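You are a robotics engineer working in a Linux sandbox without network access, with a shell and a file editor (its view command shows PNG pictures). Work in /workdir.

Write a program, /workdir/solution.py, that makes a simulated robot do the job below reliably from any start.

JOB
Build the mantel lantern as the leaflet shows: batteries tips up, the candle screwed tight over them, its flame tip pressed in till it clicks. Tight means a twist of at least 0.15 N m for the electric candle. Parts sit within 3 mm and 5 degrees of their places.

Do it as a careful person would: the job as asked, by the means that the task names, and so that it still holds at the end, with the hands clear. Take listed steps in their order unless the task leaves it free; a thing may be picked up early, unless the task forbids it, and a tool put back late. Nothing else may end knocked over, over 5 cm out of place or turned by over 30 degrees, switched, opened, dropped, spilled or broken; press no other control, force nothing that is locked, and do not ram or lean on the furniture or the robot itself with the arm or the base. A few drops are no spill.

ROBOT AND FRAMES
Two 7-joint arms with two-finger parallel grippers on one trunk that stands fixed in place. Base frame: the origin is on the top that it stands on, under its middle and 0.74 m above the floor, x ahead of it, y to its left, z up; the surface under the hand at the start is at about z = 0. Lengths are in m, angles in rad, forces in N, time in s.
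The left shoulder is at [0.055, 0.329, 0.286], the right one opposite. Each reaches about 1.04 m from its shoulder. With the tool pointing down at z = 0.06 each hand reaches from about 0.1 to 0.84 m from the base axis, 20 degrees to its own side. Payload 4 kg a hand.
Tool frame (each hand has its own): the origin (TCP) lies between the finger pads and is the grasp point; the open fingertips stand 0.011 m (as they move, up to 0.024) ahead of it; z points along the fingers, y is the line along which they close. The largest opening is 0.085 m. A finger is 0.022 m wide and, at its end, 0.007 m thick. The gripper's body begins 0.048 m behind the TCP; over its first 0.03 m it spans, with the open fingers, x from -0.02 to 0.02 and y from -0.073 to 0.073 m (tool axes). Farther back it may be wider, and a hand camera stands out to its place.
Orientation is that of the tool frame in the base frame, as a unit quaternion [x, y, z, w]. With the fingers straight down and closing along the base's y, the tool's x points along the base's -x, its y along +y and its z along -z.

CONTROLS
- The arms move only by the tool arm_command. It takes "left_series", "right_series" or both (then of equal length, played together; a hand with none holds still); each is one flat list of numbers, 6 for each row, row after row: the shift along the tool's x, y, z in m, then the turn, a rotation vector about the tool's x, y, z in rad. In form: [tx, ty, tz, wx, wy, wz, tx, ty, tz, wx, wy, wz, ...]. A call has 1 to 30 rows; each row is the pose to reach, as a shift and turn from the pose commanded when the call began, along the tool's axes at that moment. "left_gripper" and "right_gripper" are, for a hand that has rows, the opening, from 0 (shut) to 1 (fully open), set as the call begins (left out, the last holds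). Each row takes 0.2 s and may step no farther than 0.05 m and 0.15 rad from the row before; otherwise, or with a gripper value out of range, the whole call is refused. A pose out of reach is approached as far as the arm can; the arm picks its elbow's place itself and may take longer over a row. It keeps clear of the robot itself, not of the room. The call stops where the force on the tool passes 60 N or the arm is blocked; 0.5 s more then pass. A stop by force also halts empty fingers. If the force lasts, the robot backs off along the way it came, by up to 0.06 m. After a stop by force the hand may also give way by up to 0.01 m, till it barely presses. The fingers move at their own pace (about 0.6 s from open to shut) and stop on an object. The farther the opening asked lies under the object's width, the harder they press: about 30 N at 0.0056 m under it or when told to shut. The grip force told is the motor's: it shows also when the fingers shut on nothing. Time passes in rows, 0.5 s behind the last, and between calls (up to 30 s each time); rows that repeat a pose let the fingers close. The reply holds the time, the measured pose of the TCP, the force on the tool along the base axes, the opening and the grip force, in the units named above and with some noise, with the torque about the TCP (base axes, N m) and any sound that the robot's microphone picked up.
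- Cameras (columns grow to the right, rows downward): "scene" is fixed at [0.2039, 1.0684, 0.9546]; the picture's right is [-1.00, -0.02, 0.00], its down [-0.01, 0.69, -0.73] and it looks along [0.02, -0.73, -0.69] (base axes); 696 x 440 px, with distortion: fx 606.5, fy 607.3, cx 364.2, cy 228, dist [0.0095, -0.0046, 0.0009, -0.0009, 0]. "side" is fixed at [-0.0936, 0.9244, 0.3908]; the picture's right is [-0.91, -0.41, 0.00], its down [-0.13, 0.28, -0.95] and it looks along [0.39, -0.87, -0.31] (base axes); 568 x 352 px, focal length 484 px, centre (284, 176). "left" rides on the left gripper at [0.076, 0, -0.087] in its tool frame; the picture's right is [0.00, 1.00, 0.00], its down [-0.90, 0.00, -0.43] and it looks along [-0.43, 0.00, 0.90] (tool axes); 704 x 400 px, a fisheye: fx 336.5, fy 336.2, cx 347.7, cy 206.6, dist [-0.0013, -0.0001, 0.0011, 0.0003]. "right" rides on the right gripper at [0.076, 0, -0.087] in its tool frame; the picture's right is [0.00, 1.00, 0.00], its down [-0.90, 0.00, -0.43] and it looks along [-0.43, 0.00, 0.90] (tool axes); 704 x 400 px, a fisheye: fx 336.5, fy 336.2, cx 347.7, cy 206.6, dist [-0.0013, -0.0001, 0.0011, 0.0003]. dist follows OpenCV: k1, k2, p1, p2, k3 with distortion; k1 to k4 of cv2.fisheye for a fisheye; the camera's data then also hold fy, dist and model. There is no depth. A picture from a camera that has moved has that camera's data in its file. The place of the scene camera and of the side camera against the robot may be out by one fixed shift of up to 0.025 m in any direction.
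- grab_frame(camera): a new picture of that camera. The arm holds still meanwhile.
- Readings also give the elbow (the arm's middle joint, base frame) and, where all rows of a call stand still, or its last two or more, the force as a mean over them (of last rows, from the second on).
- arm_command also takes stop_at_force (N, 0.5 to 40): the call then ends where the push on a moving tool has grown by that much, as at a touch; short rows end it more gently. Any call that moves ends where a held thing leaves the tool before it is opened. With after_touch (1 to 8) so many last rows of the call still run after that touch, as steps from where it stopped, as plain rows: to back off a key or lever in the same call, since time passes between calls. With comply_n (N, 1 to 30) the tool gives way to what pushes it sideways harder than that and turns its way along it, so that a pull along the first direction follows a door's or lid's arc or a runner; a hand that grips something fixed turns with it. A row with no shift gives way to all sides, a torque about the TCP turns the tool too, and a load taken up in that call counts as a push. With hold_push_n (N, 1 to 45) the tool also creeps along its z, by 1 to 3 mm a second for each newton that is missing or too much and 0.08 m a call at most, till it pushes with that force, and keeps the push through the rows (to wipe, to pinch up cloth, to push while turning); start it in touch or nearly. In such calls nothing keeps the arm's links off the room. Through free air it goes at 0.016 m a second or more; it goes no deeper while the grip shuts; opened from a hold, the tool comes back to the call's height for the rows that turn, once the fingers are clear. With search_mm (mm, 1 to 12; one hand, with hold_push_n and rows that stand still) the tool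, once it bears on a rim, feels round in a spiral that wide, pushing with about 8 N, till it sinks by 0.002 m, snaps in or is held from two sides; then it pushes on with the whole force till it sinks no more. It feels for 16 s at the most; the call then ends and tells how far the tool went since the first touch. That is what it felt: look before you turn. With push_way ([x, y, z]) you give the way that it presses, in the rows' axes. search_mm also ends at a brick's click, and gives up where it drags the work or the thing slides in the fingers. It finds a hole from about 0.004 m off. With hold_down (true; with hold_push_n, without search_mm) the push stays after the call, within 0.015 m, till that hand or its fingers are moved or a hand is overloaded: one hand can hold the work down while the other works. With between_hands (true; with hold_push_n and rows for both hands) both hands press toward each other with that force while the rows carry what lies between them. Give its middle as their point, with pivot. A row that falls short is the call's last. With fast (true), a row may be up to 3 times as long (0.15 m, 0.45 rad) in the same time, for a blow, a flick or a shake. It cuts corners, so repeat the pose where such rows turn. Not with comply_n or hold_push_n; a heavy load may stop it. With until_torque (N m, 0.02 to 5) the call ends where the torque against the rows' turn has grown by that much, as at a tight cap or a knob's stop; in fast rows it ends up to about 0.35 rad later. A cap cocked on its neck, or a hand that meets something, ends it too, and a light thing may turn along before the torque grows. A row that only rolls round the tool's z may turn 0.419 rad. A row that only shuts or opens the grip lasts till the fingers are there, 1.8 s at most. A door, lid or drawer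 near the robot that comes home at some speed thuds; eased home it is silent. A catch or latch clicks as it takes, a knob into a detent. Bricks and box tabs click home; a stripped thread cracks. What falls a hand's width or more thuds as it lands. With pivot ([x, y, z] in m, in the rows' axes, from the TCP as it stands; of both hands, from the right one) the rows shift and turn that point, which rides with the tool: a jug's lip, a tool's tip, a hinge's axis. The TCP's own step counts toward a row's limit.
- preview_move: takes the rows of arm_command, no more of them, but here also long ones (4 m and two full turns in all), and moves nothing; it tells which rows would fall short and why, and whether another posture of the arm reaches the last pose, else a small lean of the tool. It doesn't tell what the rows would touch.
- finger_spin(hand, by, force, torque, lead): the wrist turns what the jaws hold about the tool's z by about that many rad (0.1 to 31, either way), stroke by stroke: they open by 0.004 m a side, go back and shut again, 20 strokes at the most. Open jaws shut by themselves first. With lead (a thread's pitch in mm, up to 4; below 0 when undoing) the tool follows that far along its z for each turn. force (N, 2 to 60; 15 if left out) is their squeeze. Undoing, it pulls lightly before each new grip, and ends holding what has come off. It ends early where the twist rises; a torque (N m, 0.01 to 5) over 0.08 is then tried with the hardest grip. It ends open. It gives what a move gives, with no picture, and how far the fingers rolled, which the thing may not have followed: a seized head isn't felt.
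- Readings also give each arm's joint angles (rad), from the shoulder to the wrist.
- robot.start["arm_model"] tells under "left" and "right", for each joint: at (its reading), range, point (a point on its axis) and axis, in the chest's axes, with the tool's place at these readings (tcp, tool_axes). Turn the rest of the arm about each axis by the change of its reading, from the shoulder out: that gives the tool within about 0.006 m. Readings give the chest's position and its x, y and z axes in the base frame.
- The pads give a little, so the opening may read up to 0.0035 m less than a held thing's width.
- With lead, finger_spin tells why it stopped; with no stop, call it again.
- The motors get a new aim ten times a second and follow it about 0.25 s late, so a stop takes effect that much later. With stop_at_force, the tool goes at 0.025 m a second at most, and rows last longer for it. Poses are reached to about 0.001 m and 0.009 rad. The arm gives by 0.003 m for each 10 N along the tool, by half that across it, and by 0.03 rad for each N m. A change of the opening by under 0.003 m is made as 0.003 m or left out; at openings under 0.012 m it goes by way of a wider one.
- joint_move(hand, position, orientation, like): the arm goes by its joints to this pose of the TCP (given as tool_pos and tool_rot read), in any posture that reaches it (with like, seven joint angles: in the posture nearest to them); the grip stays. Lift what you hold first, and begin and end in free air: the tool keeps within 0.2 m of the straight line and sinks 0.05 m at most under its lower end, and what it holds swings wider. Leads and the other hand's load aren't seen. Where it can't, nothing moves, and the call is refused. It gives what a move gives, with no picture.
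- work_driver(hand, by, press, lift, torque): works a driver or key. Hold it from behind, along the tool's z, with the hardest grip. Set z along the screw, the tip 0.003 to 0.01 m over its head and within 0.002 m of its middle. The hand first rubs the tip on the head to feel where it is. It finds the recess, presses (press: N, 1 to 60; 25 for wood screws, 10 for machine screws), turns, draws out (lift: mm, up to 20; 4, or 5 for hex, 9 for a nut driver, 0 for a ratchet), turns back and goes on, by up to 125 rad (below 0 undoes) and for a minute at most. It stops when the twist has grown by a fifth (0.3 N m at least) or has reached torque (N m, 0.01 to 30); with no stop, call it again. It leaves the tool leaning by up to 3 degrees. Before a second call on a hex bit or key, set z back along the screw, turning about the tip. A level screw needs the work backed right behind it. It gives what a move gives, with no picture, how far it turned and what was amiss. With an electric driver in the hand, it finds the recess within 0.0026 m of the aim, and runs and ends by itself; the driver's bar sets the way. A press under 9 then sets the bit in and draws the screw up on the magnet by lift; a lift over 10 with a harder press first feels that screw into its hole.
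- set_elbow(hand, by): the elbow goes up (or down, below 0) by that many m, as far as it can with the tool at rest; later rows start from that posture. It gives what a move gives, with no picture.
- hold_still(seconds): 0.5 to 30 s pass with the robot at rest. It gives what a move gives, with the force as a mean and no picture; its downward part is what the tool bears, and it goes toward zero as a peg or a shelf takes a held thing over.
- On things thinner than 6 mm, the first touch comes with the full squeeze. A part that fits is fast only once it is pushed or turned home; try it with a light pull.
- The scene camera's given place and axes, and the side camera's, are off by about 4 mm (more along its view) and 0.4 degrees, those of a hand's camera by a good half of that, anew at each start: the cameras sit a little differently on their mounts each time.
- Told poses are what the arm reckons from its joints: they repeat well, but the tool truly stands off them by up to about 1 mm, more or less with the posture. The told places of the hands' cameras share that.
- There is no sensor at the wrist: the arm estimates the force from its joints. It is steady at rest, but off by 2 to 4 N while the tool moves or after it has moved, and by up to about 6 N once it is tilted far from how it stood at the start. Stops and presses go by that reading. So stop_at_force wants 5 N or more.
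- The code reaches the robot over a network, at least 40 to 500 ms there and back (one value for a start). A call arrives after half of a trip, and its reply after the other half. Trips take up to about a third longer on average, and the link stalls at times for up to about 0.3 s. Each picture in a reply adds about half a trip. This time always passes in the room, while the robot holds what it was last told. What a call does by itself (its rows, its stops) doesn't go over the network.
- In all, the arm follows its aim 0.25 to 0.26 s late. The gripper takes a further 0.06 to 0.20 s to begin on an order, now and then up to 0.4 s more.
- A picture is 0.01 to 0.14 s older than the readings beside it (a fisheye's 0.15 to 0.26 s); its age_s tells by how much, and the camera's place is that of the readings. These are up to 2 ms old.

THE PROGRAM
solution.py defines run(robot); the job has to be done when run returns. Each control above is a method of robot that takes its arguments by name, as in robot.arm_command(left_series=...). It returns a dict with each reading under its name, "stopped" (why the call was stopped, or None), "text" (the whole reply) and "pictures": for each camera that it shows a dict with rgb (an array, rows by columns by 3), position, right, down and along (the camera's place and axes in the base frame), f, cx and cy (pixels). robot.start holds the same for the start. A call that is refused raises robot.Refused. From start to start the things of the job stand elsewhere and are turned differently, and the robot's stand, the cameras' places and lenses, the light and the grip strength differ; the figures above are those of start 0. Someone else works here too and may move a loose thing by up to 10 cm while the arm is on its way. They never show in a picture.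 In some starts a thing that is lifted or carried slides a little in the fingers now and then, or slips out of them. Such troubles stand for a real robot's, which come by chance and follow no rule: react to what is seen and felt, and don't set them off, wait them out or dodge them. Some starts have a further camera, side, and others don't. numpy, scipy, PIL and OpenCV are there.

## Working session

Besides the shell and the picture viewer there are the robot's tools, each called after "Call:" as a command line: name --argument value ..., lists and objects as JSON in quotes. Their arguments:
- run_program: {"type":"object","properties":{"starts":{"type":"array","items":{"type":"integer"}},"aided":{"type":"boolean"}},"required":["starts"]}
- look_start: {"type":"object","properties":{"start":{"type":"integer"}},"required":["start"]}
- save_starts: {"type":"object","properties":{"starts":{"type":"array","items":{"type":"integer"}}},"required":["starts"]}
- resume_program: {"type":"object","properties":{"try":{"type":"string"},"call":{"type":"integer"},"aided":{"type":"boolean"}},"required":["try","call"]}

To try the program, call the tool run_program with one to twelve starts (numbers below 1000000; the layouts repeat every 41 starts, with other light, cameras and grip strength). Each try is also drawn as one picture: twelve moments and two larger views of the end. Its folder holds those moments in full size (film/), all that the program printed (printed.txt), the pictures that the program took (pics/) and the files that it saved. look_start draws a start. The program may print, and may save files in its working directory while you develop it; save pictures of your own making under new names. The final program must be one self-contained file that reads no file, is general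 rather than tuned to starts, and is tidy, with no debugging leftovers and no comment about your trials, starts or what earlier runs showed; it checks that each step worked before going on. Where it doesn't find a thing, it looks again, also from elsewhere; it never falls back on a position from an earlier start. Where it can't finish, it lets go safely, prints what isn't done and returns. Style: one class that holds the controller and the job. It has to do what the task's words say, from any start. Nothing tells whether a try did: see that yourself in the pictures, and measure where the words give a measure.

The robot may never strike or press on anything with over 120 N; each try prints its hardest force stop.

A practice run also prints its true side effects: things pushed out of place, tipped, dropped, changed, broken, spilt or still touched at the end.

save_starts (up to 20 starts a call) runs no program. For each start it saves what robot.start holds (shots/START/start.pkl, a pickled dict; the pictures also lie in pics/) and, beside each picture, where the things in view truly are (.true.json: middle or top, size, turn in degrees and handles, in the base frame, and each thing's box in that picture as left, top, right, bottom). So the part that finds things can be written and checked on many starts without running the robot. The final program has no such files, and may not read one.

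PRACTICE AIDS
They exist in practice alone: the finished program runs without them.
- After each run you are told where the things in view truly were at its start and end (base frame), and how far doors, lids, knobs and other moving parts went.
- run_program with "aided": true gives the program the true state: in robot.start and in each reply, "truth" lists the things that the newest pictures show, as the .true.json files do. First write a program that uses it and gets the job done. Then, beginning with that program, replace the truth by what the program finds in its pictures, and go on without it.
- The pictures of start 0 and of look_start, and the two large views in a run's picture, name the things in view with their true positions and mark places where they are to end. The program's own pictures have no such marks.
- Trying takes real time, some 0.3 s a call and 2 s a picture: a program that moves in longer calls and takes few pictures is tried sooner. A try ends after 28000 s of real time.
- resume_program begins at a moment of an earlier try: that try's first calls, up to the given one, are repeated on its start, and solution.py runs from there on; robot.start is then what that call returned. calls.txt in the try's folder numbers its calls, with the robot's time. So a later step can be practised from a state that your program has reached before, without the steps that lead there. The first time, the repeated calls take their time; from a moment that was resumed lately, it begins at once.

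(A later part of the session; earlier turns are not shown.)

```bash
cd /workdir && cat src/50_looking.py src/70_job.py
```

```text
    # ------------------------------------------------------------------ looking round

    def look_round(self, hand, place):
        """Three views from above a place, each to another side."""
        outward = math.atan2(*(place - self.arms[hand]["point"][1])[1::-1])
        sides = level(outward + np.array([[-2.1, 0, 2.1], [2.1, 0, -2.1]]))
        places, axes = self.go_to_best(hand, np.tile(place, (2, 3, 1)), hand_axes(UP, sides, np.zeros((2, 3))))
        views = []
        for turn in axes:
            self.move(hand, place, turn, opening=0)
            views.append(self.look(hand))
        return views

    def survey(self):
        """The first look at the whole table: the room, then the parts."""
        views = [self.read_picture(hand, self.state["pictures"][hand]) for hand in HANDS if hand in self.state["pictures"]]
        stations = {hand: np.array([0.4, 0.2 * sign, 0.37]) for hand, sign in zip(HANDS, (1, -1))}
        for hand in HANDS:
            self.move(hand, np.r_[self.pose(hand)[0][:2], 0.37])
        for hand in sorted(HANDS, key=lambda hand: np.linalg.norm(self.pose(hand)[0] - stations[other_than(hand)])):
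            views += self.look_round(hand, stations[hand])
        self.room = {"behind": self.convex([level(0.0)], [-0.24])}       # the arms stay out of what was not looked at
        back = self.find_leaflet(views)
        for view in views * ("leaflet" in self.room):
            self.cover_leaflet(view)
        self.find_boards(views, back)
        self.missing = dict.fromkeys(["foot"] + STEPS)
        self.find_all(views)

    def find_all(self, views):
        """Enters the missing parts and the block that these views of the table show."""
        for name in ["foot"] + STEPS[::-1]:
            if name in self.missing and name not in self.in_hands():
                self.enter(name, self.locate(name, views, TABLE_MIDDLE, TABLE_SPAN, 0.004))
        self.find_block(views, TABLE_MIDDLE, TABLE_SPAN)

    def notice_gone(self, view):
        """A loose part is missing if a view shows the bare table right through its place."""
        for name, (base, axis) in list(self.parts.items()):
            points = base + np.array([[0.3], [0.6], [0.9]]) * LENGTH[kind_of(name)] * axis
            index, shown = self.pixels(view, points, "plain")
            near = np.linalg.norm(view["eye"] - base) < 0.3 + 6 * GRIP.get(kind_of(name), [0.04])[0]
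            loose = name not in self.seated and (name != "foot" or not self.seated)
            if loose and near and shown.all() and view["colours"][index][:, WOOD].min() > 0.7:
                around = [self.pixels(view, points + 0.006 * way)[0] for way in (*view["axes"].T[:2], *-view["axes"].T[:2])]
                if min(view["colours"][index][:, FREE].min() for index in around) > 0.7:
                    self.note("gone", name)
                    self.missing[name] = base

    def enter(self, name, pose):
        """Notes a part's pose, or that it is missing; what is built in goes with the foot."""
        if pose is None:
            self.missing.setdefault(name, self.parts.get(name, [None])[0])
            return
        if name == "foot":
            shift = (pose[0] - self.parts.get(name, pose)[0]) * [1, 1, 0]
            for other in self.seated:
                self.parts[other] = self.parts[other][0] + shift, self.parts[other][1]
            if np.linalg.norm(shift) > 0.007:
                self.bores_known = False
        self.missing.pop(name, None)
        self.parts[name] = pose

    def search(self, name):
        """Looks for a part from more and more places till it is found; one lost over the lantern may be in its seat."""
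        stations = [(0.4, 0.2), (0.4, -0.2), (0.6, 0.1), (0.6, -0.15), (0.28, 0.05), (0.3, -0.05), (0.42, 0.4), (0.42, -0.4)]
        last, views = self.missing[name], []
        if last is not None:
            stations.insert(0, np.clip(last[:2] + 0.13 * unit(TABLE_MIDDLE - last[:2]), (0.3, -0.35), (0.6, 0.35)))
        for x, y in stations:
            hand = HANDS[int(y < 0)]
            try:
                place = np.array([x, y, 0.35]) + self.random.normal(0, 0.01, 3)
                views = views[-6:] + self.look_round(other_than(hand) if self.held[hand] else hand, place)
            except Setback:
                continue
            self.find_all(views)
            if name in self.missing and name != "foot" and self.on_lantern(last):
                last, self.parts[name] = None, (self.seat_of(name), UP)
                with contextlib.suppress(Setback):
                    self.recheck(name)
            if name not in self.missing:
                return
        raise Setback(f"the {name} is nowhere to be seen")

    def confirm(self, name, views):
        """A part's exact pose in close views; a part that has gone from its place is a setback."""
        before = self.parts[name]
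        fitted = self.refit(name, before, views, 0.004)
        middle = middle_of(name, before)
        pose = fitted[0] if fitted else self.locate(name, views, middle, 0.13, 0.002, 0.35)
        self.enter(name, pose)
        if pose is None or np.linalg.norm(middle_of(name, pose) - middle) > 0.012 or pose[1] @ before[1] < 0.96:
            raise Setback(f"the {name} is not where it was")
        return pose

    def find_bores(self, views):
        """Finds the angle from the holder's middle to the first battery's bore, by the two dark discs."""
        angles, spokes = np.radians(np.arange(-5, 185, 0.5)), level(np.arange(24) * math.pi / 12)
        base, score = self.parts["foot"][0] + BORE_TOP * UP, np.zeros(len(angles))
        for view, sign in itertools.product(views, (-1, 1)):
            middles = base + sign * BORE_OFFSET * level(angles)[:, None]
            inner, outer = (self.sample(view["light"], self.project(view, middles + (BORE_RADIUS + k) * spokes))
                            for k in (-0.001, 0.001))
            score += np.clip(outer - inner, -0.2, 0.8).sum(1)
        self.bore_angle, self.bores_known = angles[np.convolve(score, np.hanning(9), "same").argmax()], True
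        if "battery 1" in self.seated:
            first, second = (self.fit([self.resting("battery 1", (self.seat_of(name), UP), 0.0005)], views)[0][1]
                             for name in STEPS[:2])
            self.note("which bore", first, second)
            self.bore_angle += math.pi * (second > first)
            self.parts["battery 1"] = self.seat_of("battery 1"), UP

    def calibrate(self, hand):
        """Finds how the hand's camera sits, from views of the foot with the hand rolled to several sides."""
        leans, angles = (a.ravel() for a in np.meshgrid([0, 0.35, 0.7], np.radians(np.arange(0, 360, 20))))
        stops = ((0.24, 0), (0.11, 0), (0.11, 1), (0.11, 2), (0.24, 2))
        first = hand_axes(UP, level(angles), leans)
        places = np.stack([self.parts["foot"][0] + 0.02 * UP - far * first[:, :, 2] for far, _ in stops], 1)
        axes = np.stack([first @ turned(roll * math.pi / 2 * UP) for _, roll in stops], 1)
        self.move(hand, opening=0.06)
        views = []
        for place, turn in zip(*self.go_to_best(hand, places, axes, 2 * leans)):
            self.reach(hand, place, turn, within=0.01)
            views.append(self.look(hand))
            if len(views) == 1:
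                self.confirm("foot", views)
        self.fit_mount(hand, views)

    def fit_mount(self, hand, views):
        """Fits the camera's mount, the foot and its bores; how the foot seems to shift as the hand rolls gives a start."""
        seeming = [self.fit([self.resting("foot", self.parts["foot"], 0.005)], [view], ["foot"])[0] for view in views]
        rows = [strength * np.c_[np.eye(2), -view["tool"][1][:2, :2], pose[0][:2]] for view, (pose, strength) in zip(views, seeming)]
        rows = np.vstack(rows)
        place, shift = np.linalg.lstsq(rows[:, :4], rows[:, 4], rcond=None)[0].reshape(2, 2)
        self.mount[hand][:3] += shift @ CAMERA_AXES[:2]
        pose = self.fit([self.resting("foot", (np.r_[place, 0], UP), 0.005)], views, calibrate=True)[0][0]
        strengths = [self.strength(view, *(a[None] for a in self.contour(view, "foot", *pose))).mean() for view in views]
        self.note("calibrated", hand, self.mount[hand], pose, np.array(strengths))
        if min(strengths) < 0.45:
            self.mount[hand] = np.zeros(6)
            raise Setback("the views of the foot do not agree")
        self.calibrated.add(hand)
        self.enter("foot", pose)
        self.find_bores(views)
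        self.note("bores", math.degrees(self.bore_angle))

    def in_fingers(self, hand, shift, turn, slide=0.0, aside=0.0004):
        """What to fit for a held part: it may have slid along the pads and turned between them, but hardly across them."""
        (name, base, axis), (place, axes) = self.held[hand], self.pose(hand)
        pose = place + axes @ (base * [1, 0, 1]) + slide, axes @ unit(axis * [1, 0, 1])
        lever, tipping = middle_of(name, pose) - place - 0.015 * axes[:, 2], np.cross(axes[:, 1], pose[1])
        return name, pose, np.array([np.r_[shift * axes[:, 0], 0, 0, 0], np.r_[shift * axes[:, 2], 0, 0, 0],
                                     turn * np.r_[np.cross(axes[:, 1], lever), axes[:, 1]], np.r_[aside * axes[:, 1], 0, 0, 0],
                                     (0.02 if name == "flame" else 0.003) * np.r_[np.cross(tipping, lever), tipping]])

    def look_jointly(self, hand, name, twice=False):
        """A part of the lantern through the other hand's camera, if asked from two sides, and through this one's.

        The other hand's views are shifted to agree on that part's place."""
        other = other_than(hand)
        views = [self.look(other)]
        if twice and self.post_watcher(hand, np.array([self.joints(hand)] * 2), self.pose(hand)[0][2], anew=True):
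            views.append(self.look(other))
        views.append(self.look(hand))
        places = []
        for view in views:
            pose, strength = self.fit([self.resting(name, self.parts[name], 0.003)], [view], [name])[0]
            shown = strength > 0.52 and len(self.contour(view, name, *pose)[0]) > 35
            places.append(pose[0] if shown else np.full(3, np.nan))
            self.note("register", name, view["hand"], pose[0] - self.parts[name][0], strength, len(self.contour(view, name, *pose)[0]))
        if any(np.linalg.norm(place - places[-1]) < 0.008 for place in places[:-1]):
            self.enter(name, (places[-1], UP))
        else:
            self.confirm("foot", views)
        for view, place in zip(views[:-1], places):
            if np.linalg.norm(self.parts[name][0] - place) < 0.008:
                view["eye"] += self.parts[name][0] - place
        return views

    def measure(self, hand, twice):
        """Fits the held part and what it goes onto in the same views; gives the place of its seat.

        Where the other hand has looked from two sides, its views alone decide, also across the pads."""
        name = self.held[hand][0]
        below, blue = BELOW[kind_of(name)], kind_of(name) == "battery"
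        views, (place, axes) = self.look_jointly(hand, below, twice), self.pose(hand)
        watched, aside = views[:-1], 0.0004
        if len(watched) > 1:
            views, aside = watched, 0.002
        target, before = self.resting(below, self.parts[below], 0.001), self.things()[name]
        fits = [self.fit([target, self.in_fingers(hand, 0.001, 0.02, 0, aside)], views),
                self.fit([target, self.in_fingers(hand, 0.005, 0.1, 0, aside)], views, [name])]
        if blue or max(fit[1][1] for fit in fits) < 0.58:
            _, pose, modes = self.in_fingers(hand, 0.007 if blue else 0.012, 0)
            amounts = self.scan_blue(name, pose, watched, modes[:2]) if blue else self.scan(name, pose, views, modes[:2], 2000)
            fits.append(self.fit([target, self.in_fingers(hand, 0.0025, 0.09, amounts @ modes[:2, :3], aside)], views, [name]))
        merits = np.array([fit[1][1] - 0.025 * k for k, fit in enumerate(fits)])
        if blue:
            merits += 0.3 * self.blue_cover(watched, *np.swapaxes([fit[1][0] for fit in fits], 0, 1))
        (under, _), ((base, axis), _) = fits[merits.argmax()]
        self.note("measure", name, (base - before[0]) @ axes, axis @ axes, *(fit[1][1] for fit in fits), under[0], fits[0][0][1])
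        if name == "candle" and self.candle_reversed(views, base, axis):
            base, axis = end_for_end(name, (base, axis))
        self.held[hand] = name, (base - place) @ axes, axis @ axes
        self.enter(below, under)
        if np.linalg.norm(base - before[0]) > 0.008 or axis @ before[1] < 0.99:
            raise Setback(f"the {name} does not sit in the fingers as it did")
        return self.seat_of(name)

    def inspect(self, hand, name, least=0.4):
        """Measures a part that should stand upright in its seat, with edges at least this strong; gives its height."""
        def stands(pose):
            return np.linalg.norm((middle_of(name, pose) - self.seat_of(name))[:2]) < 0.0035 and pose[1][2] > 0.995

        below = BELOW[kind_of(name)]
        views = self.look_jointly(hand, below)
        assumed = np.r_[self.seat_of(name)[:2], self.parts[name][0][2]], UP
        if kind_of(name) == "battery":                        # its blue tells how far it stands out of the bore
            bases = self.seat_of(name) + np.arange(0, 0.028, 0.001)[:, None] * UP
            covers = np.array([self.blue_cover([view], bases, 0 * bases + UP, -1) for view in views])
            assumed = bases[(covers - 12 * bases[:, 2]).argmax(1).max()], UP
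            self.note("blue height", assumed[0][2])
        target, modes = self.resting(below, self.parts[below], 0.001), np.diag([0.001, 0.001, 0.002, 0.01, 0.01, 0])[:5]
        near = self.fit([target, (name, assumed, modes)], views)
        far = self.fit([target, (name, assumed, 3 * modes)], views, [name])
        credible = stands(far[1][0]) or near[1][1] < 0.56 and kind_of(name) != "battery"       # not the battery beside it
        (under, _), (pose, strength) = far if credible and far[1][1] > near[1][1] + 0.03 else near
        self.enter(below, under)
        self.note("inspect", name, pose[0] - self.seat_of(name), pose[1], near[1][1], far[1][1])
        self.enter(name, pose if strength > least else None)
        if strength <= least or not stands(pose):
            self.seated = [other for other in self.seated if other != name]
            raise Setback(f"the {name} does not stand in its seat")
        self.parts[name] = np.r_[middle_of(name, pose)[:2], assumed[0][2]], UP
        return pose[0][2]

    # ------------------------------------------------------------------ the job

    def take(self, name):
        """Gets a part into a hand in a grip that can seat it, if need be by way of a better spot; gives the hand."""
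        plan = self.plan_pick(name, self.best_seating)
        if not plan and self.blocked:
            self.blocked.clear()
            plan = self.plan_pick(name, self.best_seating)
        if not plan and self.block and not self.block_shifted:
            block = self.room.pop("block")
            hindered = self.plan_pick(name, self.best_seating)
            self.room["block"] = block
            if hindered:
                self.shift_block(name)
                plan = self.plan_pick(name, self.best_seating)
        if not plan:
            spots = self.free_spots(name, name not in ("chimney", "roof"))
            detour = self.plan_pick(name, lambda hand, load: self.best_spot(hand, load, spots), makeshift=True)
            if detour:
                self.pick(*detour)
                self.put_down(detour[0], spots)
                plan = self.plan_pick(name, self.best_seating)
        if not plan:
            raise Setback(f"the {name} cannot be taken")
        self.pick(*plan)
        return plan[0]

    def install(self, name):
        """One step of the leaflet."""
        holder = next((hand for hand in HANDS if self.held[hand]), None)
        for lost in ("foot", name):
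            if lost in self.missing:
                self.search(lost)
        if kind_of(name) == "battery" and not self.bores_known:
            self.calibrate(other_than(holder))
        if name not in self.seated and not holder and self.on_lantern(self.parts[name][0]):
            self.recheck(name)
        if name not in self.seated:
            self.seat(holder or self.take(name))
        if name == "candle":
            self.tighten()
        elif name == "flame" or kind_of(name) in PROUD and self.parts[name][0][2] > self.seat_of(name)[2]:
            self.press(name)

    def prepare(self, hand):
        if "foot" in self.missing:
            self.search("foot")
        self.calibrate(hand)

    def order_batteries(self):
        """A battery that lies needs a level hand, for which there is more room while the holder is empty."""
        first, second = STEPS[:2]
        if first not in self.missing and second not in self.missing and abs(self.parts[second][1][2]) < 0.7:
            self.parts[first], self.parts[second] = self.parts[second], self.parts[first]

    def withdraw(self):
        """Backs each hand away from whatever it is close to, and the arms from each other."""
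        for hand in HANDS:
            if self.clearance(hand, self.joints(hand)[None], self.opening(hand), self.held[hand])[0] < 0.008:
                place, axes = self.pose(hand)
                self.move(hand, place + 0.04 * (UP if self.held[hand] else unit(UP - 2 * axes[:, 2])), step=0.015)
        for hand in sorted(HANDS, key=lambda hand: not self.held[hand]):
            if self.gap_between(hand, [self.joints(hand)], self.joints(other_than(hand))[None])[0] < 0.055:
                with contextlib.suppress(Setback):
                    self.make_room(hand, [self.joints(hand)])

    def persist(self, step, *arguments, tries=12):
        """Tries a step till it works, a little differently after each setback."""
        self.blocked.clear()
        for tried in range(tries):
            self.restless = min(0.2 * tried, 1.5)
            try:
                if tried:
                    self.withdraw()
                return step(*arguments)
            except Setback as setback:
                print("Setback:", setback)
                self.note("Setback:", setback)
                reason = setback
        raise reason

    def clear_hands(self):
        """Puts down whatever is still held, and lifts a hand that is next to the table or the lantern."""
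        for hand in HANDS:
            if self.held[hand]:
                self.put_down(hand)
            place = self.pose(hand)[0]
            if place[2] < 0.06 or "foot" in self.parts and self.on_lantern(place, 0.08):
                self.move(hand, place + 0.06 * UP)

    def build(self):
        left = list(STEPS)
        try:
            self.persist(self.survey)
            for hand in HANDS:
                self.persist(self.prepare, hand)
            self.order_batteries()
            while left:
                self.persist(self.install, left[0])
                left.pop(0)
            print("The lantern is built.")
        except Setback as setback:
            print(f"Not done: {', '.join(left)} ({setback}).")
        try:
            self.persist(self.clear_hands, tries=3)
        except Setback as setback:
            print(f"The hands are not clear ({setback}).")


def run(robot):
    LanternBuilder(robot).build()
```

```bash
cd /workdir && sed -n '/def refit/,$p' src/30_fitting.py; cat src/40_planning.py
```

```text
    def refit(self, name, pose, views, shift, may_turn=True):
        """A resting part's pose fitted near an assumed one, and how sure that is; None if it is not there."""
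        chosen = self.best_views(views, name, pose)
        if not chosen:
            return None
        pose, strength = self.fit([self.resting(name, pose, shift)], chosen, [name])[0]
        likeness = max(self.likeness(shown, name, pose) for shown in (views, chosen[:1]))
        self.note("refit", name, pose, strength, likeness)
        if may_turn and name not in self.seated and (self.candle_reversed(views, *pose) if name == "candle" else likeness < 0.5 and pose[1][2] < 0.7):
            other = self.refit(name, end_for_end(name, pose), views, 0.003, False)
            if name == "candle" or other and other[1] > 1.1 * strength * likeness:
                return other
        built_in = pose[0][2] > 0.015 and pose[1][2] > 0.7         # other parts then spoil its colours
        there = strength > 0.35 and likeness > 0.5 or strength > 0.5 and (likeness > 0.15 or built_in)
        return (pose, strength * likeness) if there else None

    def locate(self, name, views, centre, span, step, least=0.0):
        """The pose of a part within a square of the table, if at least that sure; or None."""
        kind, results = kind_of(name), []
        half = LENGTH[kind] / 2
        others = [middle_of(other, pose) for other, pose in self.parts.items()
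                  if other != name and other not in self.missing and (kind != "foot" or other not in self.seated)]
        found = [(score, base, axis) for score, base, axis in self.candidates(views, kind, centre, span, step)
                 if all(np.linalg.norm((base + half * axis - middle)[:2]) > 0.013 for middle in others)]
        for score, base, axis in found[:4]:
            nearest = self.best_views(views, name, (base, axis))[:1]
            if score > max(0.4, 0.8 * found[0][0]) and nearest:
                if step > 0.002 and not axis[2] and kind in ("flame", "battery"):
                    finer = self.candidates(nearest, kind, base + half * axis, 0.012, 0.0015)
                    _, base, axis = next(item for item in finer if not item[2][2])
                fitted = self.refit(name, (base, axis), views, max(step, 0.003))
                if fitted and fitted[1] > least:
                    results.append((score * fitted[1], fitted[0]))
        return max(results, key=lambda item: item[0])[1] if results else None

    # ------------------------------------------------------------------ planning

    def routes(self, hand, places, axes, opening, load=None, ignore=(), loaded=1):
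        """Rates rows of tool poses that are to be passed in straight moves; gives costs and postures.

        The load counts at the first few poses only, since it is meant to touch things at the later ones."""
        number, first = self.postures_for(hand, places[:, 0], axes[:, 0], 4)
        crossing = ramp(places[number, 0, 1] * (1 if hand == "right" else -1), 0.1, 0.4)
        chain, cost = [first], 0.03 * np.abs(first - self.joints(hand)).sum(1) + 2 * crossing
        least, strain = np.ones(len(first)), np.zeros(len(first))
        for k in range(places.shape[1]):
            if not len(number):
                break
            good = np.ones(len(number), bool)
            if k:
                postures, good = self.inverse(hand, places[number, k], axes[number, k], chain[-1], 10, False)
                good &= np.abs(postures - chain[-1])[:, :6].max(1) < 1.0
                chain.append(postures)
            least = np.minimum(least, self.clearance(hand, chain[-1], opening, load if k < loaded else None, ignore, True))
            strain = np.maximum(strain, self.strain(hand, chain[-1]))
            good &= least > 0.0015
            number, cost, least, strain = number[good], cost[good], least[good], strain[good]
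            chain = [postures[good] for postures in chain]
        costs, postures = np.full(len(places), np.inf), np.zeros((len(places), places.shape[1], 7))
        cost = cost + strain + 3 * ramp(least, 0.02, 0) ** 3 + 0.3 * ramp(least, 0.05, 0)
        for k in np.argsort(-cost):
            costs[number[k]], postures[number[k]] = cost[k], [link[k] for link in chain]
        return costs, postures

    def grips_of(self, name, axis):
        """The grips to try on a resting part, each with a cost: its base and axis in the tool frame."""
        (width, height, past, best), lying = GRIP[kind_of(name)], abs(axis[2]) < 0.7
        if lying:
            leans = (35, 45, 55, 65, 75, 85, 105, 120, 135) if width > 0.03 else (74, 80, 86, 94, 103, 110)
        else:
            leans = (-15, 0, 15, 30, 45, 60, 75)[:6 if name == "roof" else 7] if axis[2] > 0 else (105, 112)
        for lean in np.radians(leans):
            depth = min(past, (width / 2 - 0.0012 - 0.011 * abs(math.cos(lean))) / math.sin(lean)) if lying else past
            own_axis = np.array([math.sin(lean), 0, -math.cos(lean)])
            yield 1.5 * abs(lean - best), (name, (self.finger_reach(width) - depth) * UP - height * own_axis, own_axis)

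    def makeshift_grips(self, name, axis):
        """Grips that serve only to move a thin part that lies: with the pads' corners, or end to end."""
        width, length = GRIP[kind_of(name)][0], LENGTH[kind_of(name)]
        if width > 0.03 or abs(axis[2]) > 0.7:
            return
        for lean in np.radians((45, 60, 120, 135)):
            sin, cos = math.sin(lean), math.cos(lean)
            middle = [math.copysign(0.011, cos), 0, self.finger_reach(width)] - 0.4 * width * np.array([cos, 0, sin])
            yield 2, (name, middle - length / 2 * np.array([sin, 0, -cos]), np.array([sin, 0, -cos]))
        pinches = (0, 0.006), (-0.005, 0.006), (0.005, 0.006), (-0.007, 0.004), (0.007, 0.004)
        for sign, (aside, past) in itertools.product((-1, 1), pinches):
            own_base = np.array([aside, -sign * length / 2, self.finger_reach(length) - past])
            yield 2 + 100 * abs(aside), (name, own_base, np.array([0.0, sign, 0]))

    @staticmethod
    def tool_poses(load, base, axis, side):
        """Tool places and axes that put a held part at a pose, with the hand to the given side of it."""
        def frame(along, aside):
            aside = unit(aside - (aside * along).sum(-1, keepdims=True) * along)
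            return np.stack(np.broadcast_arrays(aside, np.cross(along, aside), along), -1)

        _, own_base, own_axis = load
        own_side = UP if abs(own_axis[1]) > 0.7 else np.cross(own_axis, [0, 1.0, 0])
        axes = frame(axis, side) @ frame(own_axis, own_side).T
        return base - axes @ own_base, axes

    @staticmethod
    def sides_of(name, axis):
        """The ways round a resting part from which it can be taken."""
        if abs(axis[2]) > 0.7:
            return level(np.radians(np.arange(0, 360, 12)))
        rolls = np.radians([0, -9, 9, -18, 18, -26, 26] if GRIP[kind_of(name)][0] > 0.03 else [0, -30, 30, -45, 45])
        return np.outer(np.sin(rolls), across(axis)[0]) - np.outer(np.cos(rolls), UP)

    def on_lantern(self, place, within=0.03):
        return np.ndim(place) == 1 and np.linalg.norm((place - self.parts["foot"][0])[:2]) < within

    def lift_from(self, name, base, axes):
        """The first move with a part that has been taken: off the lantern it has to go straight up."""
        if self.on_lantern(base):
            return (SEAT[kind_of(name)][0] - base[2]) * UP
        return 0.02 * (UP - axes[..., 2])

    @staticmethod
    def lookout(axes):
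        """How far above its way to a part a hand stays while it looks, if its camera is on its lower side."""
        return np.clip(-0.11 * axes[..., 2, :1], 0, 0.08) * UP

    def pick_options(self, hand, load, base, axis, sides):
        """Ways to take a resting part, or to put it down, with this grip: costs and postures."""
        place, axes = self.tool_poses(load, base, axis, sides)
        places = np.stack([place - 0.06 * axes[:, :, 2] + self.lookout(axes), place - 0.03 * axes[:, :, 2], place,
                           place + self.lift_from(load[0], base, axes)], 1)
        return self.routes(hand, places, np.repeat(axes[:, None], 4, 1), width_of(load) + PLAY, ignore=[load[0]])

    def seat_of(self, name):
        """Where a part's lower end belongs."""
        place = self.parts[BELOW[kind_of(name)]][0] * [1, 1, 0] + SEAT[kind_of(name)][2] * UP
        if kind_of(name) == "battery":
            place += BORE_OFFSET * level(self.bore_angle + math.pi * (name == "battery 2"))
        return place

    def seat_options(self, hand, load, short=0.0):
        """Ways to bring a held part to its seat, or that much short of it: costs, postures and sides."""
        name = load[0]
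        over, _, seat = SEAT[kind_of(name)]
        sides = level(np.radians(np.arange(0, 360, 8)))
        place, axes = self.tool_poses(load, self.seat_of(name) + short * UP, UP, sides)
        hover = place + (over - seat - short) * UP
        places = np.stack([hover + 0.02 * UP, hover, place, place + 0.05 * unit(UP - 2 * axes[:, :, 2])], 1)
        opening = GRIP[kind_of(name)][0] + 0.005
        costs, postures = self.routes(hand, places, np.repeat(axes[:, None], 4, 1), opening, load, [name])
        for tried, side in self.blocked:
            costs[(tried == hand) & (sides @ side > 0.8)] = np.inf
        return costs, postures, sides

    def best_seating(self, hand, load):
        """The best way to seat a held part: cost, postures, side, and how far short of the seat it is let go."""
        for short in {"battery": (0.0, 0.006, 0.02), "flame": (0.004, 0.006)}.get(kind_of(load[0]), (0.0,)):
            costs, postures, sides = self.seat_options(hand, load, short)
            if np.isfinite(costs).any():
                break
        best = costs.argmin()
        return costs[best] + 100 * short, postures[best], sides[best], short

    def plan_pick(self, name, rate_goal, makeshift=False):
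        """The best way to take a part for a goal: the hand, the grip, the side and the postures; or None."""
        (base, axis), plans = self.parts[name], []
        sides, grips = self.sides_of(name, axis), list(self.grips_of(name, axis))
        if makeshift:
            grips += self.makeshift_grips(name, axis)
        for hand, (cost, load) in itertools.product(HANDS, grips):
            costs, postures = self.pick_options(hand, load, base, axis, sides)
            costs += (abs(axis[2]) < 0.7) * 4 * (1 + sides[:, 2]) + self.random.random(len(costs)) * self.restless
            best = costs.argmin()
            if np.isfinite(costs[best]):
                plans.append((cost + costs[best] + rate_goal(hand, load)[0], hand, load, sides[best], postures[best]))
        plan = min(plans, key=lambda item: item[0], default=[np.inf])
        self.note("plan", name, plan[0], *([plan[1], plan[2][2], plan[3]] if len(plan) > 1 else []))
        return plan[1:] if np.isfinite(plan[0]) else None

    def free_spots(self, name, lying):
        """Poses on the bare table for a part, rated by how well it can be seated from there: costs, bases, axes, sides."""
        places = np.array([(x, y, 0.01) for x in np.arange(0.15, 0.66, 0.04) for y in np.arange(-0.4, 0.41, 0.04)])
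        room = self.gaps(places, 0, [name])
        costs = 3 * ramp(room, 0.13, 0.05) + np.linalg.norm(places - self.parts["foot"][0], axis=1)
        chosen = np.argsort(costs)[:40].repeat(8)
        ways, places = np.tile(level(np.arange(8) * math.pi / 4), (40, 1)), places[chosen] * [1, 1, 0]
        if lying:
            kind = kind_of(name)
            bases, axes, sides = places + SECTION[kind][0][:, 0].max() * UP - LENGTH[kind] / 2 * ways, ways, 0 * ways - UP
        else:
            bases, axes, sides = places, 0 * ways + UP, ways
        onward = np.full(len(chosen), 10.0)
        for hand in HANDS if lying else ():
            seatings = [(cost + self.best_seating(hand, load)[0], load) for cost, load in self.grips_of(name, axes[0])]
            cost, load = min(seatings, key=lambda item: item[0])
            onward = np.minimum(onward, cost + self.pick_options(hand, load, bases, axes, sides)[0])
        best = np.argsort(costs[chosen] + onward)[:120]
        return (costs[chosen] + onward)[best], bases[best], axes[best], sides[best]

    def best_spot(self, hand, load, spots):
        """The best way to put a held part down on one of the spots: cost, postures, base, axis and side."""
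        costs, postures = self.pick_options(hand, load, *spots[1:])
        best = (costs + spots[0]).argmin()
        return (costs + spots[0])[best], postures[best], *(values[best] for values in spots[1:])

    def gap_between(self, hand, postures, others):
        """How far each of the other arm's postures keeps from this arm on its way through its own."""
        centres, radii = self.body_balls(hand, self.sampled([self.joints(hand), *postures], 0.3), FULL_OPEN)
        own, sizes = self.body_balls(other_than(hand), others, self.opening(other_than(hand)))
        return np.min([self.ball_gaps(own, sizes, row, radii).min(1) for row in centres], axis=0)

    def make_room(self, hand, postures):
        """Parks the other arm clear of these postures of this one, unless it already is."""
        other = other_than(hand)
        now = self.joints(other)
        parks = np.array([now] + [[turn, lift, 0, bend, 0, min(math.pi - lift - bend, 1.7), np.clip(now[6], -2, 2)]
                                  for turn in np.arange(-1.5, 1.6, 0.25) for lift in (-0.4, -0.1, 0.2) for bend in (1.3, 1.6, 1.9)])
        height = self.forward(self.arms[other], parks)[0][:, 2]
        cost = (4 * ramp(self.gap_between(hand, postures, parks), 0.13, -0.1) + ramp(height, 0.3, 0.1)
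                + 0.08 * np.abs(parks - now).sum(1))
        cost[1:] += 0.15 + np.where(self.clearance(other, parks[1:], self.opening(other)) > 0.025, 0, np.inf)
        for k in np.argsort(cost)[:8]:
            if k == 0 or self.travel(other, parks[k]):
                break

    def watch_poses(self, focus):
        """Tool places and axes from which a hand's camera has a point in the upper middle or at a side of its picture."""
        angle, rise, far = (a.ravel() for a in np.meshgrid(np.radians(np.arange(0, 360, 15)), (0.4, 0.62, 0.85), (0.23, 0.3, 0.4)))
        toward = -np.cos(rise)[:, None] * level(angle) - np.sin(rise)[:, None] * UP
        down = unit(toward * toward[:, 2:] - UP)
        axes = []
        for ray in unit([(-0.25, 0, 1), (-0.2, 0.75, 1), (-0.2, -0.75, 1)]):
            own = unit(UP - ray * ray[2]) * (1 if ray[1] else -1)
            axes.append(np.stack([toward, down, np.cross(toward, down)], -1) @ np.array([ray, own, np.cross(ray, own)]))
        axes = np.concatenate(axes)
        return np.tile(focus - far[:, None] * toward, (3, 1)) - axes @ CAMERA_AT, axes

    def hindrance(self, places, axes, targets, hand, posture):
        """How badly a camera at each tool pose sees the points: cut off, hidden, or in front of the leaflet."""
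        eyes = places + axes @ CAMERA_AT
        rays = targets - eyes[:, None]
        local = unit(rays) @ axes @ CAMERA_AXES
        right, down = (unit(local[..., :2]) * np.arccos(local[..., 2:])).transpose(2, 0, 1)
        cut = (down < -0.52) | (np.hypot(right, down) > 0.97) | (down > 0.05 + 0.5 * ramp(np.abs(right), 0.15, 0.9))
        before, behind = (eyes[:, None, None] + rays[:, :, None] * np.linspace(*span, 12)[:, None] for span in ((0, 0.85), (1, 2.5)))
        centres, radii = self.body_balls(hand, posture[None], self.opening(hand))
        free = np.minimum(self.gaps(before, 0, ["foot", *self.seated]), self.ball_gaps(before, 0, centres[0], radii)).min(2)
        normals, offsets = self.room.get("leaflet", (UP[None], -1))
        return (cut + ramp(free, 0.02, -0.005) + 0.15 * ((behind @ normals.T - offsets).max(-1) < 0).any(2)).mean(1)

    def post_watcher(self, hand, postures, height, anew=False):
        """Places the other hand so that it sees the lantern, up to a height; tells whether it got there.

        It looks along the line on which this hand closes or, placed anew, square to its present view."""
        other, foot = other_than(hand), self.parts["foot"][0] * [1, 1, 0]
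        wished = self.forward(self.arms[hand], postures[1:2])[1][0, :, 1]
        if anew:
            wished = unit(np.cross(self.pose(other)[0] + self.pose(other)[1] @ CAMERA_AT - foot, UP))
        if self.opening(other) > 0.03:
            self.move(other, opening=0)
        places, axes = self.watch_poses(foot + 0.5 * height * UP)
        costs, posts = self.routes(other, places[:, None], axes[:, None], 0)
        places, axes, costs, posts = (a[np.isfinite(costs)] for a in (places, axes, costs, posts[:, 0]))
        way, gap = places + axes @ CAMERA_AT - foot, self.gap_between(hand, postures, posts)
        hindrance = self.hindrance(places, axes, foot + np.linspace(0, height, 5)[:, None] * UP, hand, postures[1])
        costs += (8 * hindrance + (6 if anew else 2.5) * (1 - (unit(way * [1, 1, 0]) @ wished) ** 2) + 4 * np.linalg.norm(way, axis=1)
                  + unit(way)[:, 2] + 4 * ramp(gap, 0.12, 0) ** 2 + self.random.random(len(costs)) * self.restless)
        for k in [k for k in np.argsort(costs) if gap[k] > 0.048 and hindrance[k] < 0.6][:10]:
            if self.travel(other, posts[k]):
                self.note("watcher", other, way[k], costs[k], gap[k], unit(way[k] * [1, 1, 0]) @ wished, hindrance[k])
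                return True
        return False

    def go_along(self, hand, postures, watched=0.0):
        """Takes the arm to the first of a route's postures; the other one makes room, then watches up to a height."""
        self.make_room(hand, postures)
        if not self.travel(hand, postures[0]):
            raise Setback(f"there is no clear path for the {hand} arm")
        if watched and not self.post_watcher(hand, postures, watched):
            raise Setback(f"the {other_than(hand)} hand cannot get a view of the lantern")

    def go_to_best(self, hand, places, axes, extra=0.0, ignore=(), watched=0.0):
        """Takes the empty hand to the start of the best of these routes; gives that route's places and axes."""
        costs, postures = self.routes(hand, places, axes, self.opening(hand), ignore=ignore)
        costs = costs + extra + self.random.random(len(costs)) * self.restless
        if not np.isfinite(costs).any():
            raise Setback(f"the {hand} hand cannot get where it is needed")
        self.go_along(hand, postures[costs.argmin()], watched)
        return places[costs.argmin()], axes[costs.argmin()]

    def go_with_either(self, places, axes, opening, extra=0.0, ignore=(), watched=0.0):
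        """The same with the hand that suits better, opened so far; gives that hand too."""
        hand = min(HANDS, key=lambda hand: (self.routes(hand, places, axes, opening, ignore=ignore)[0] + extra).min()
                   + self.random.random() * self.restless)
        self.move(hand, opening=opening)
        return hand, *self.go_to_best(hand, places, axes, extra, ignore, watched)
```

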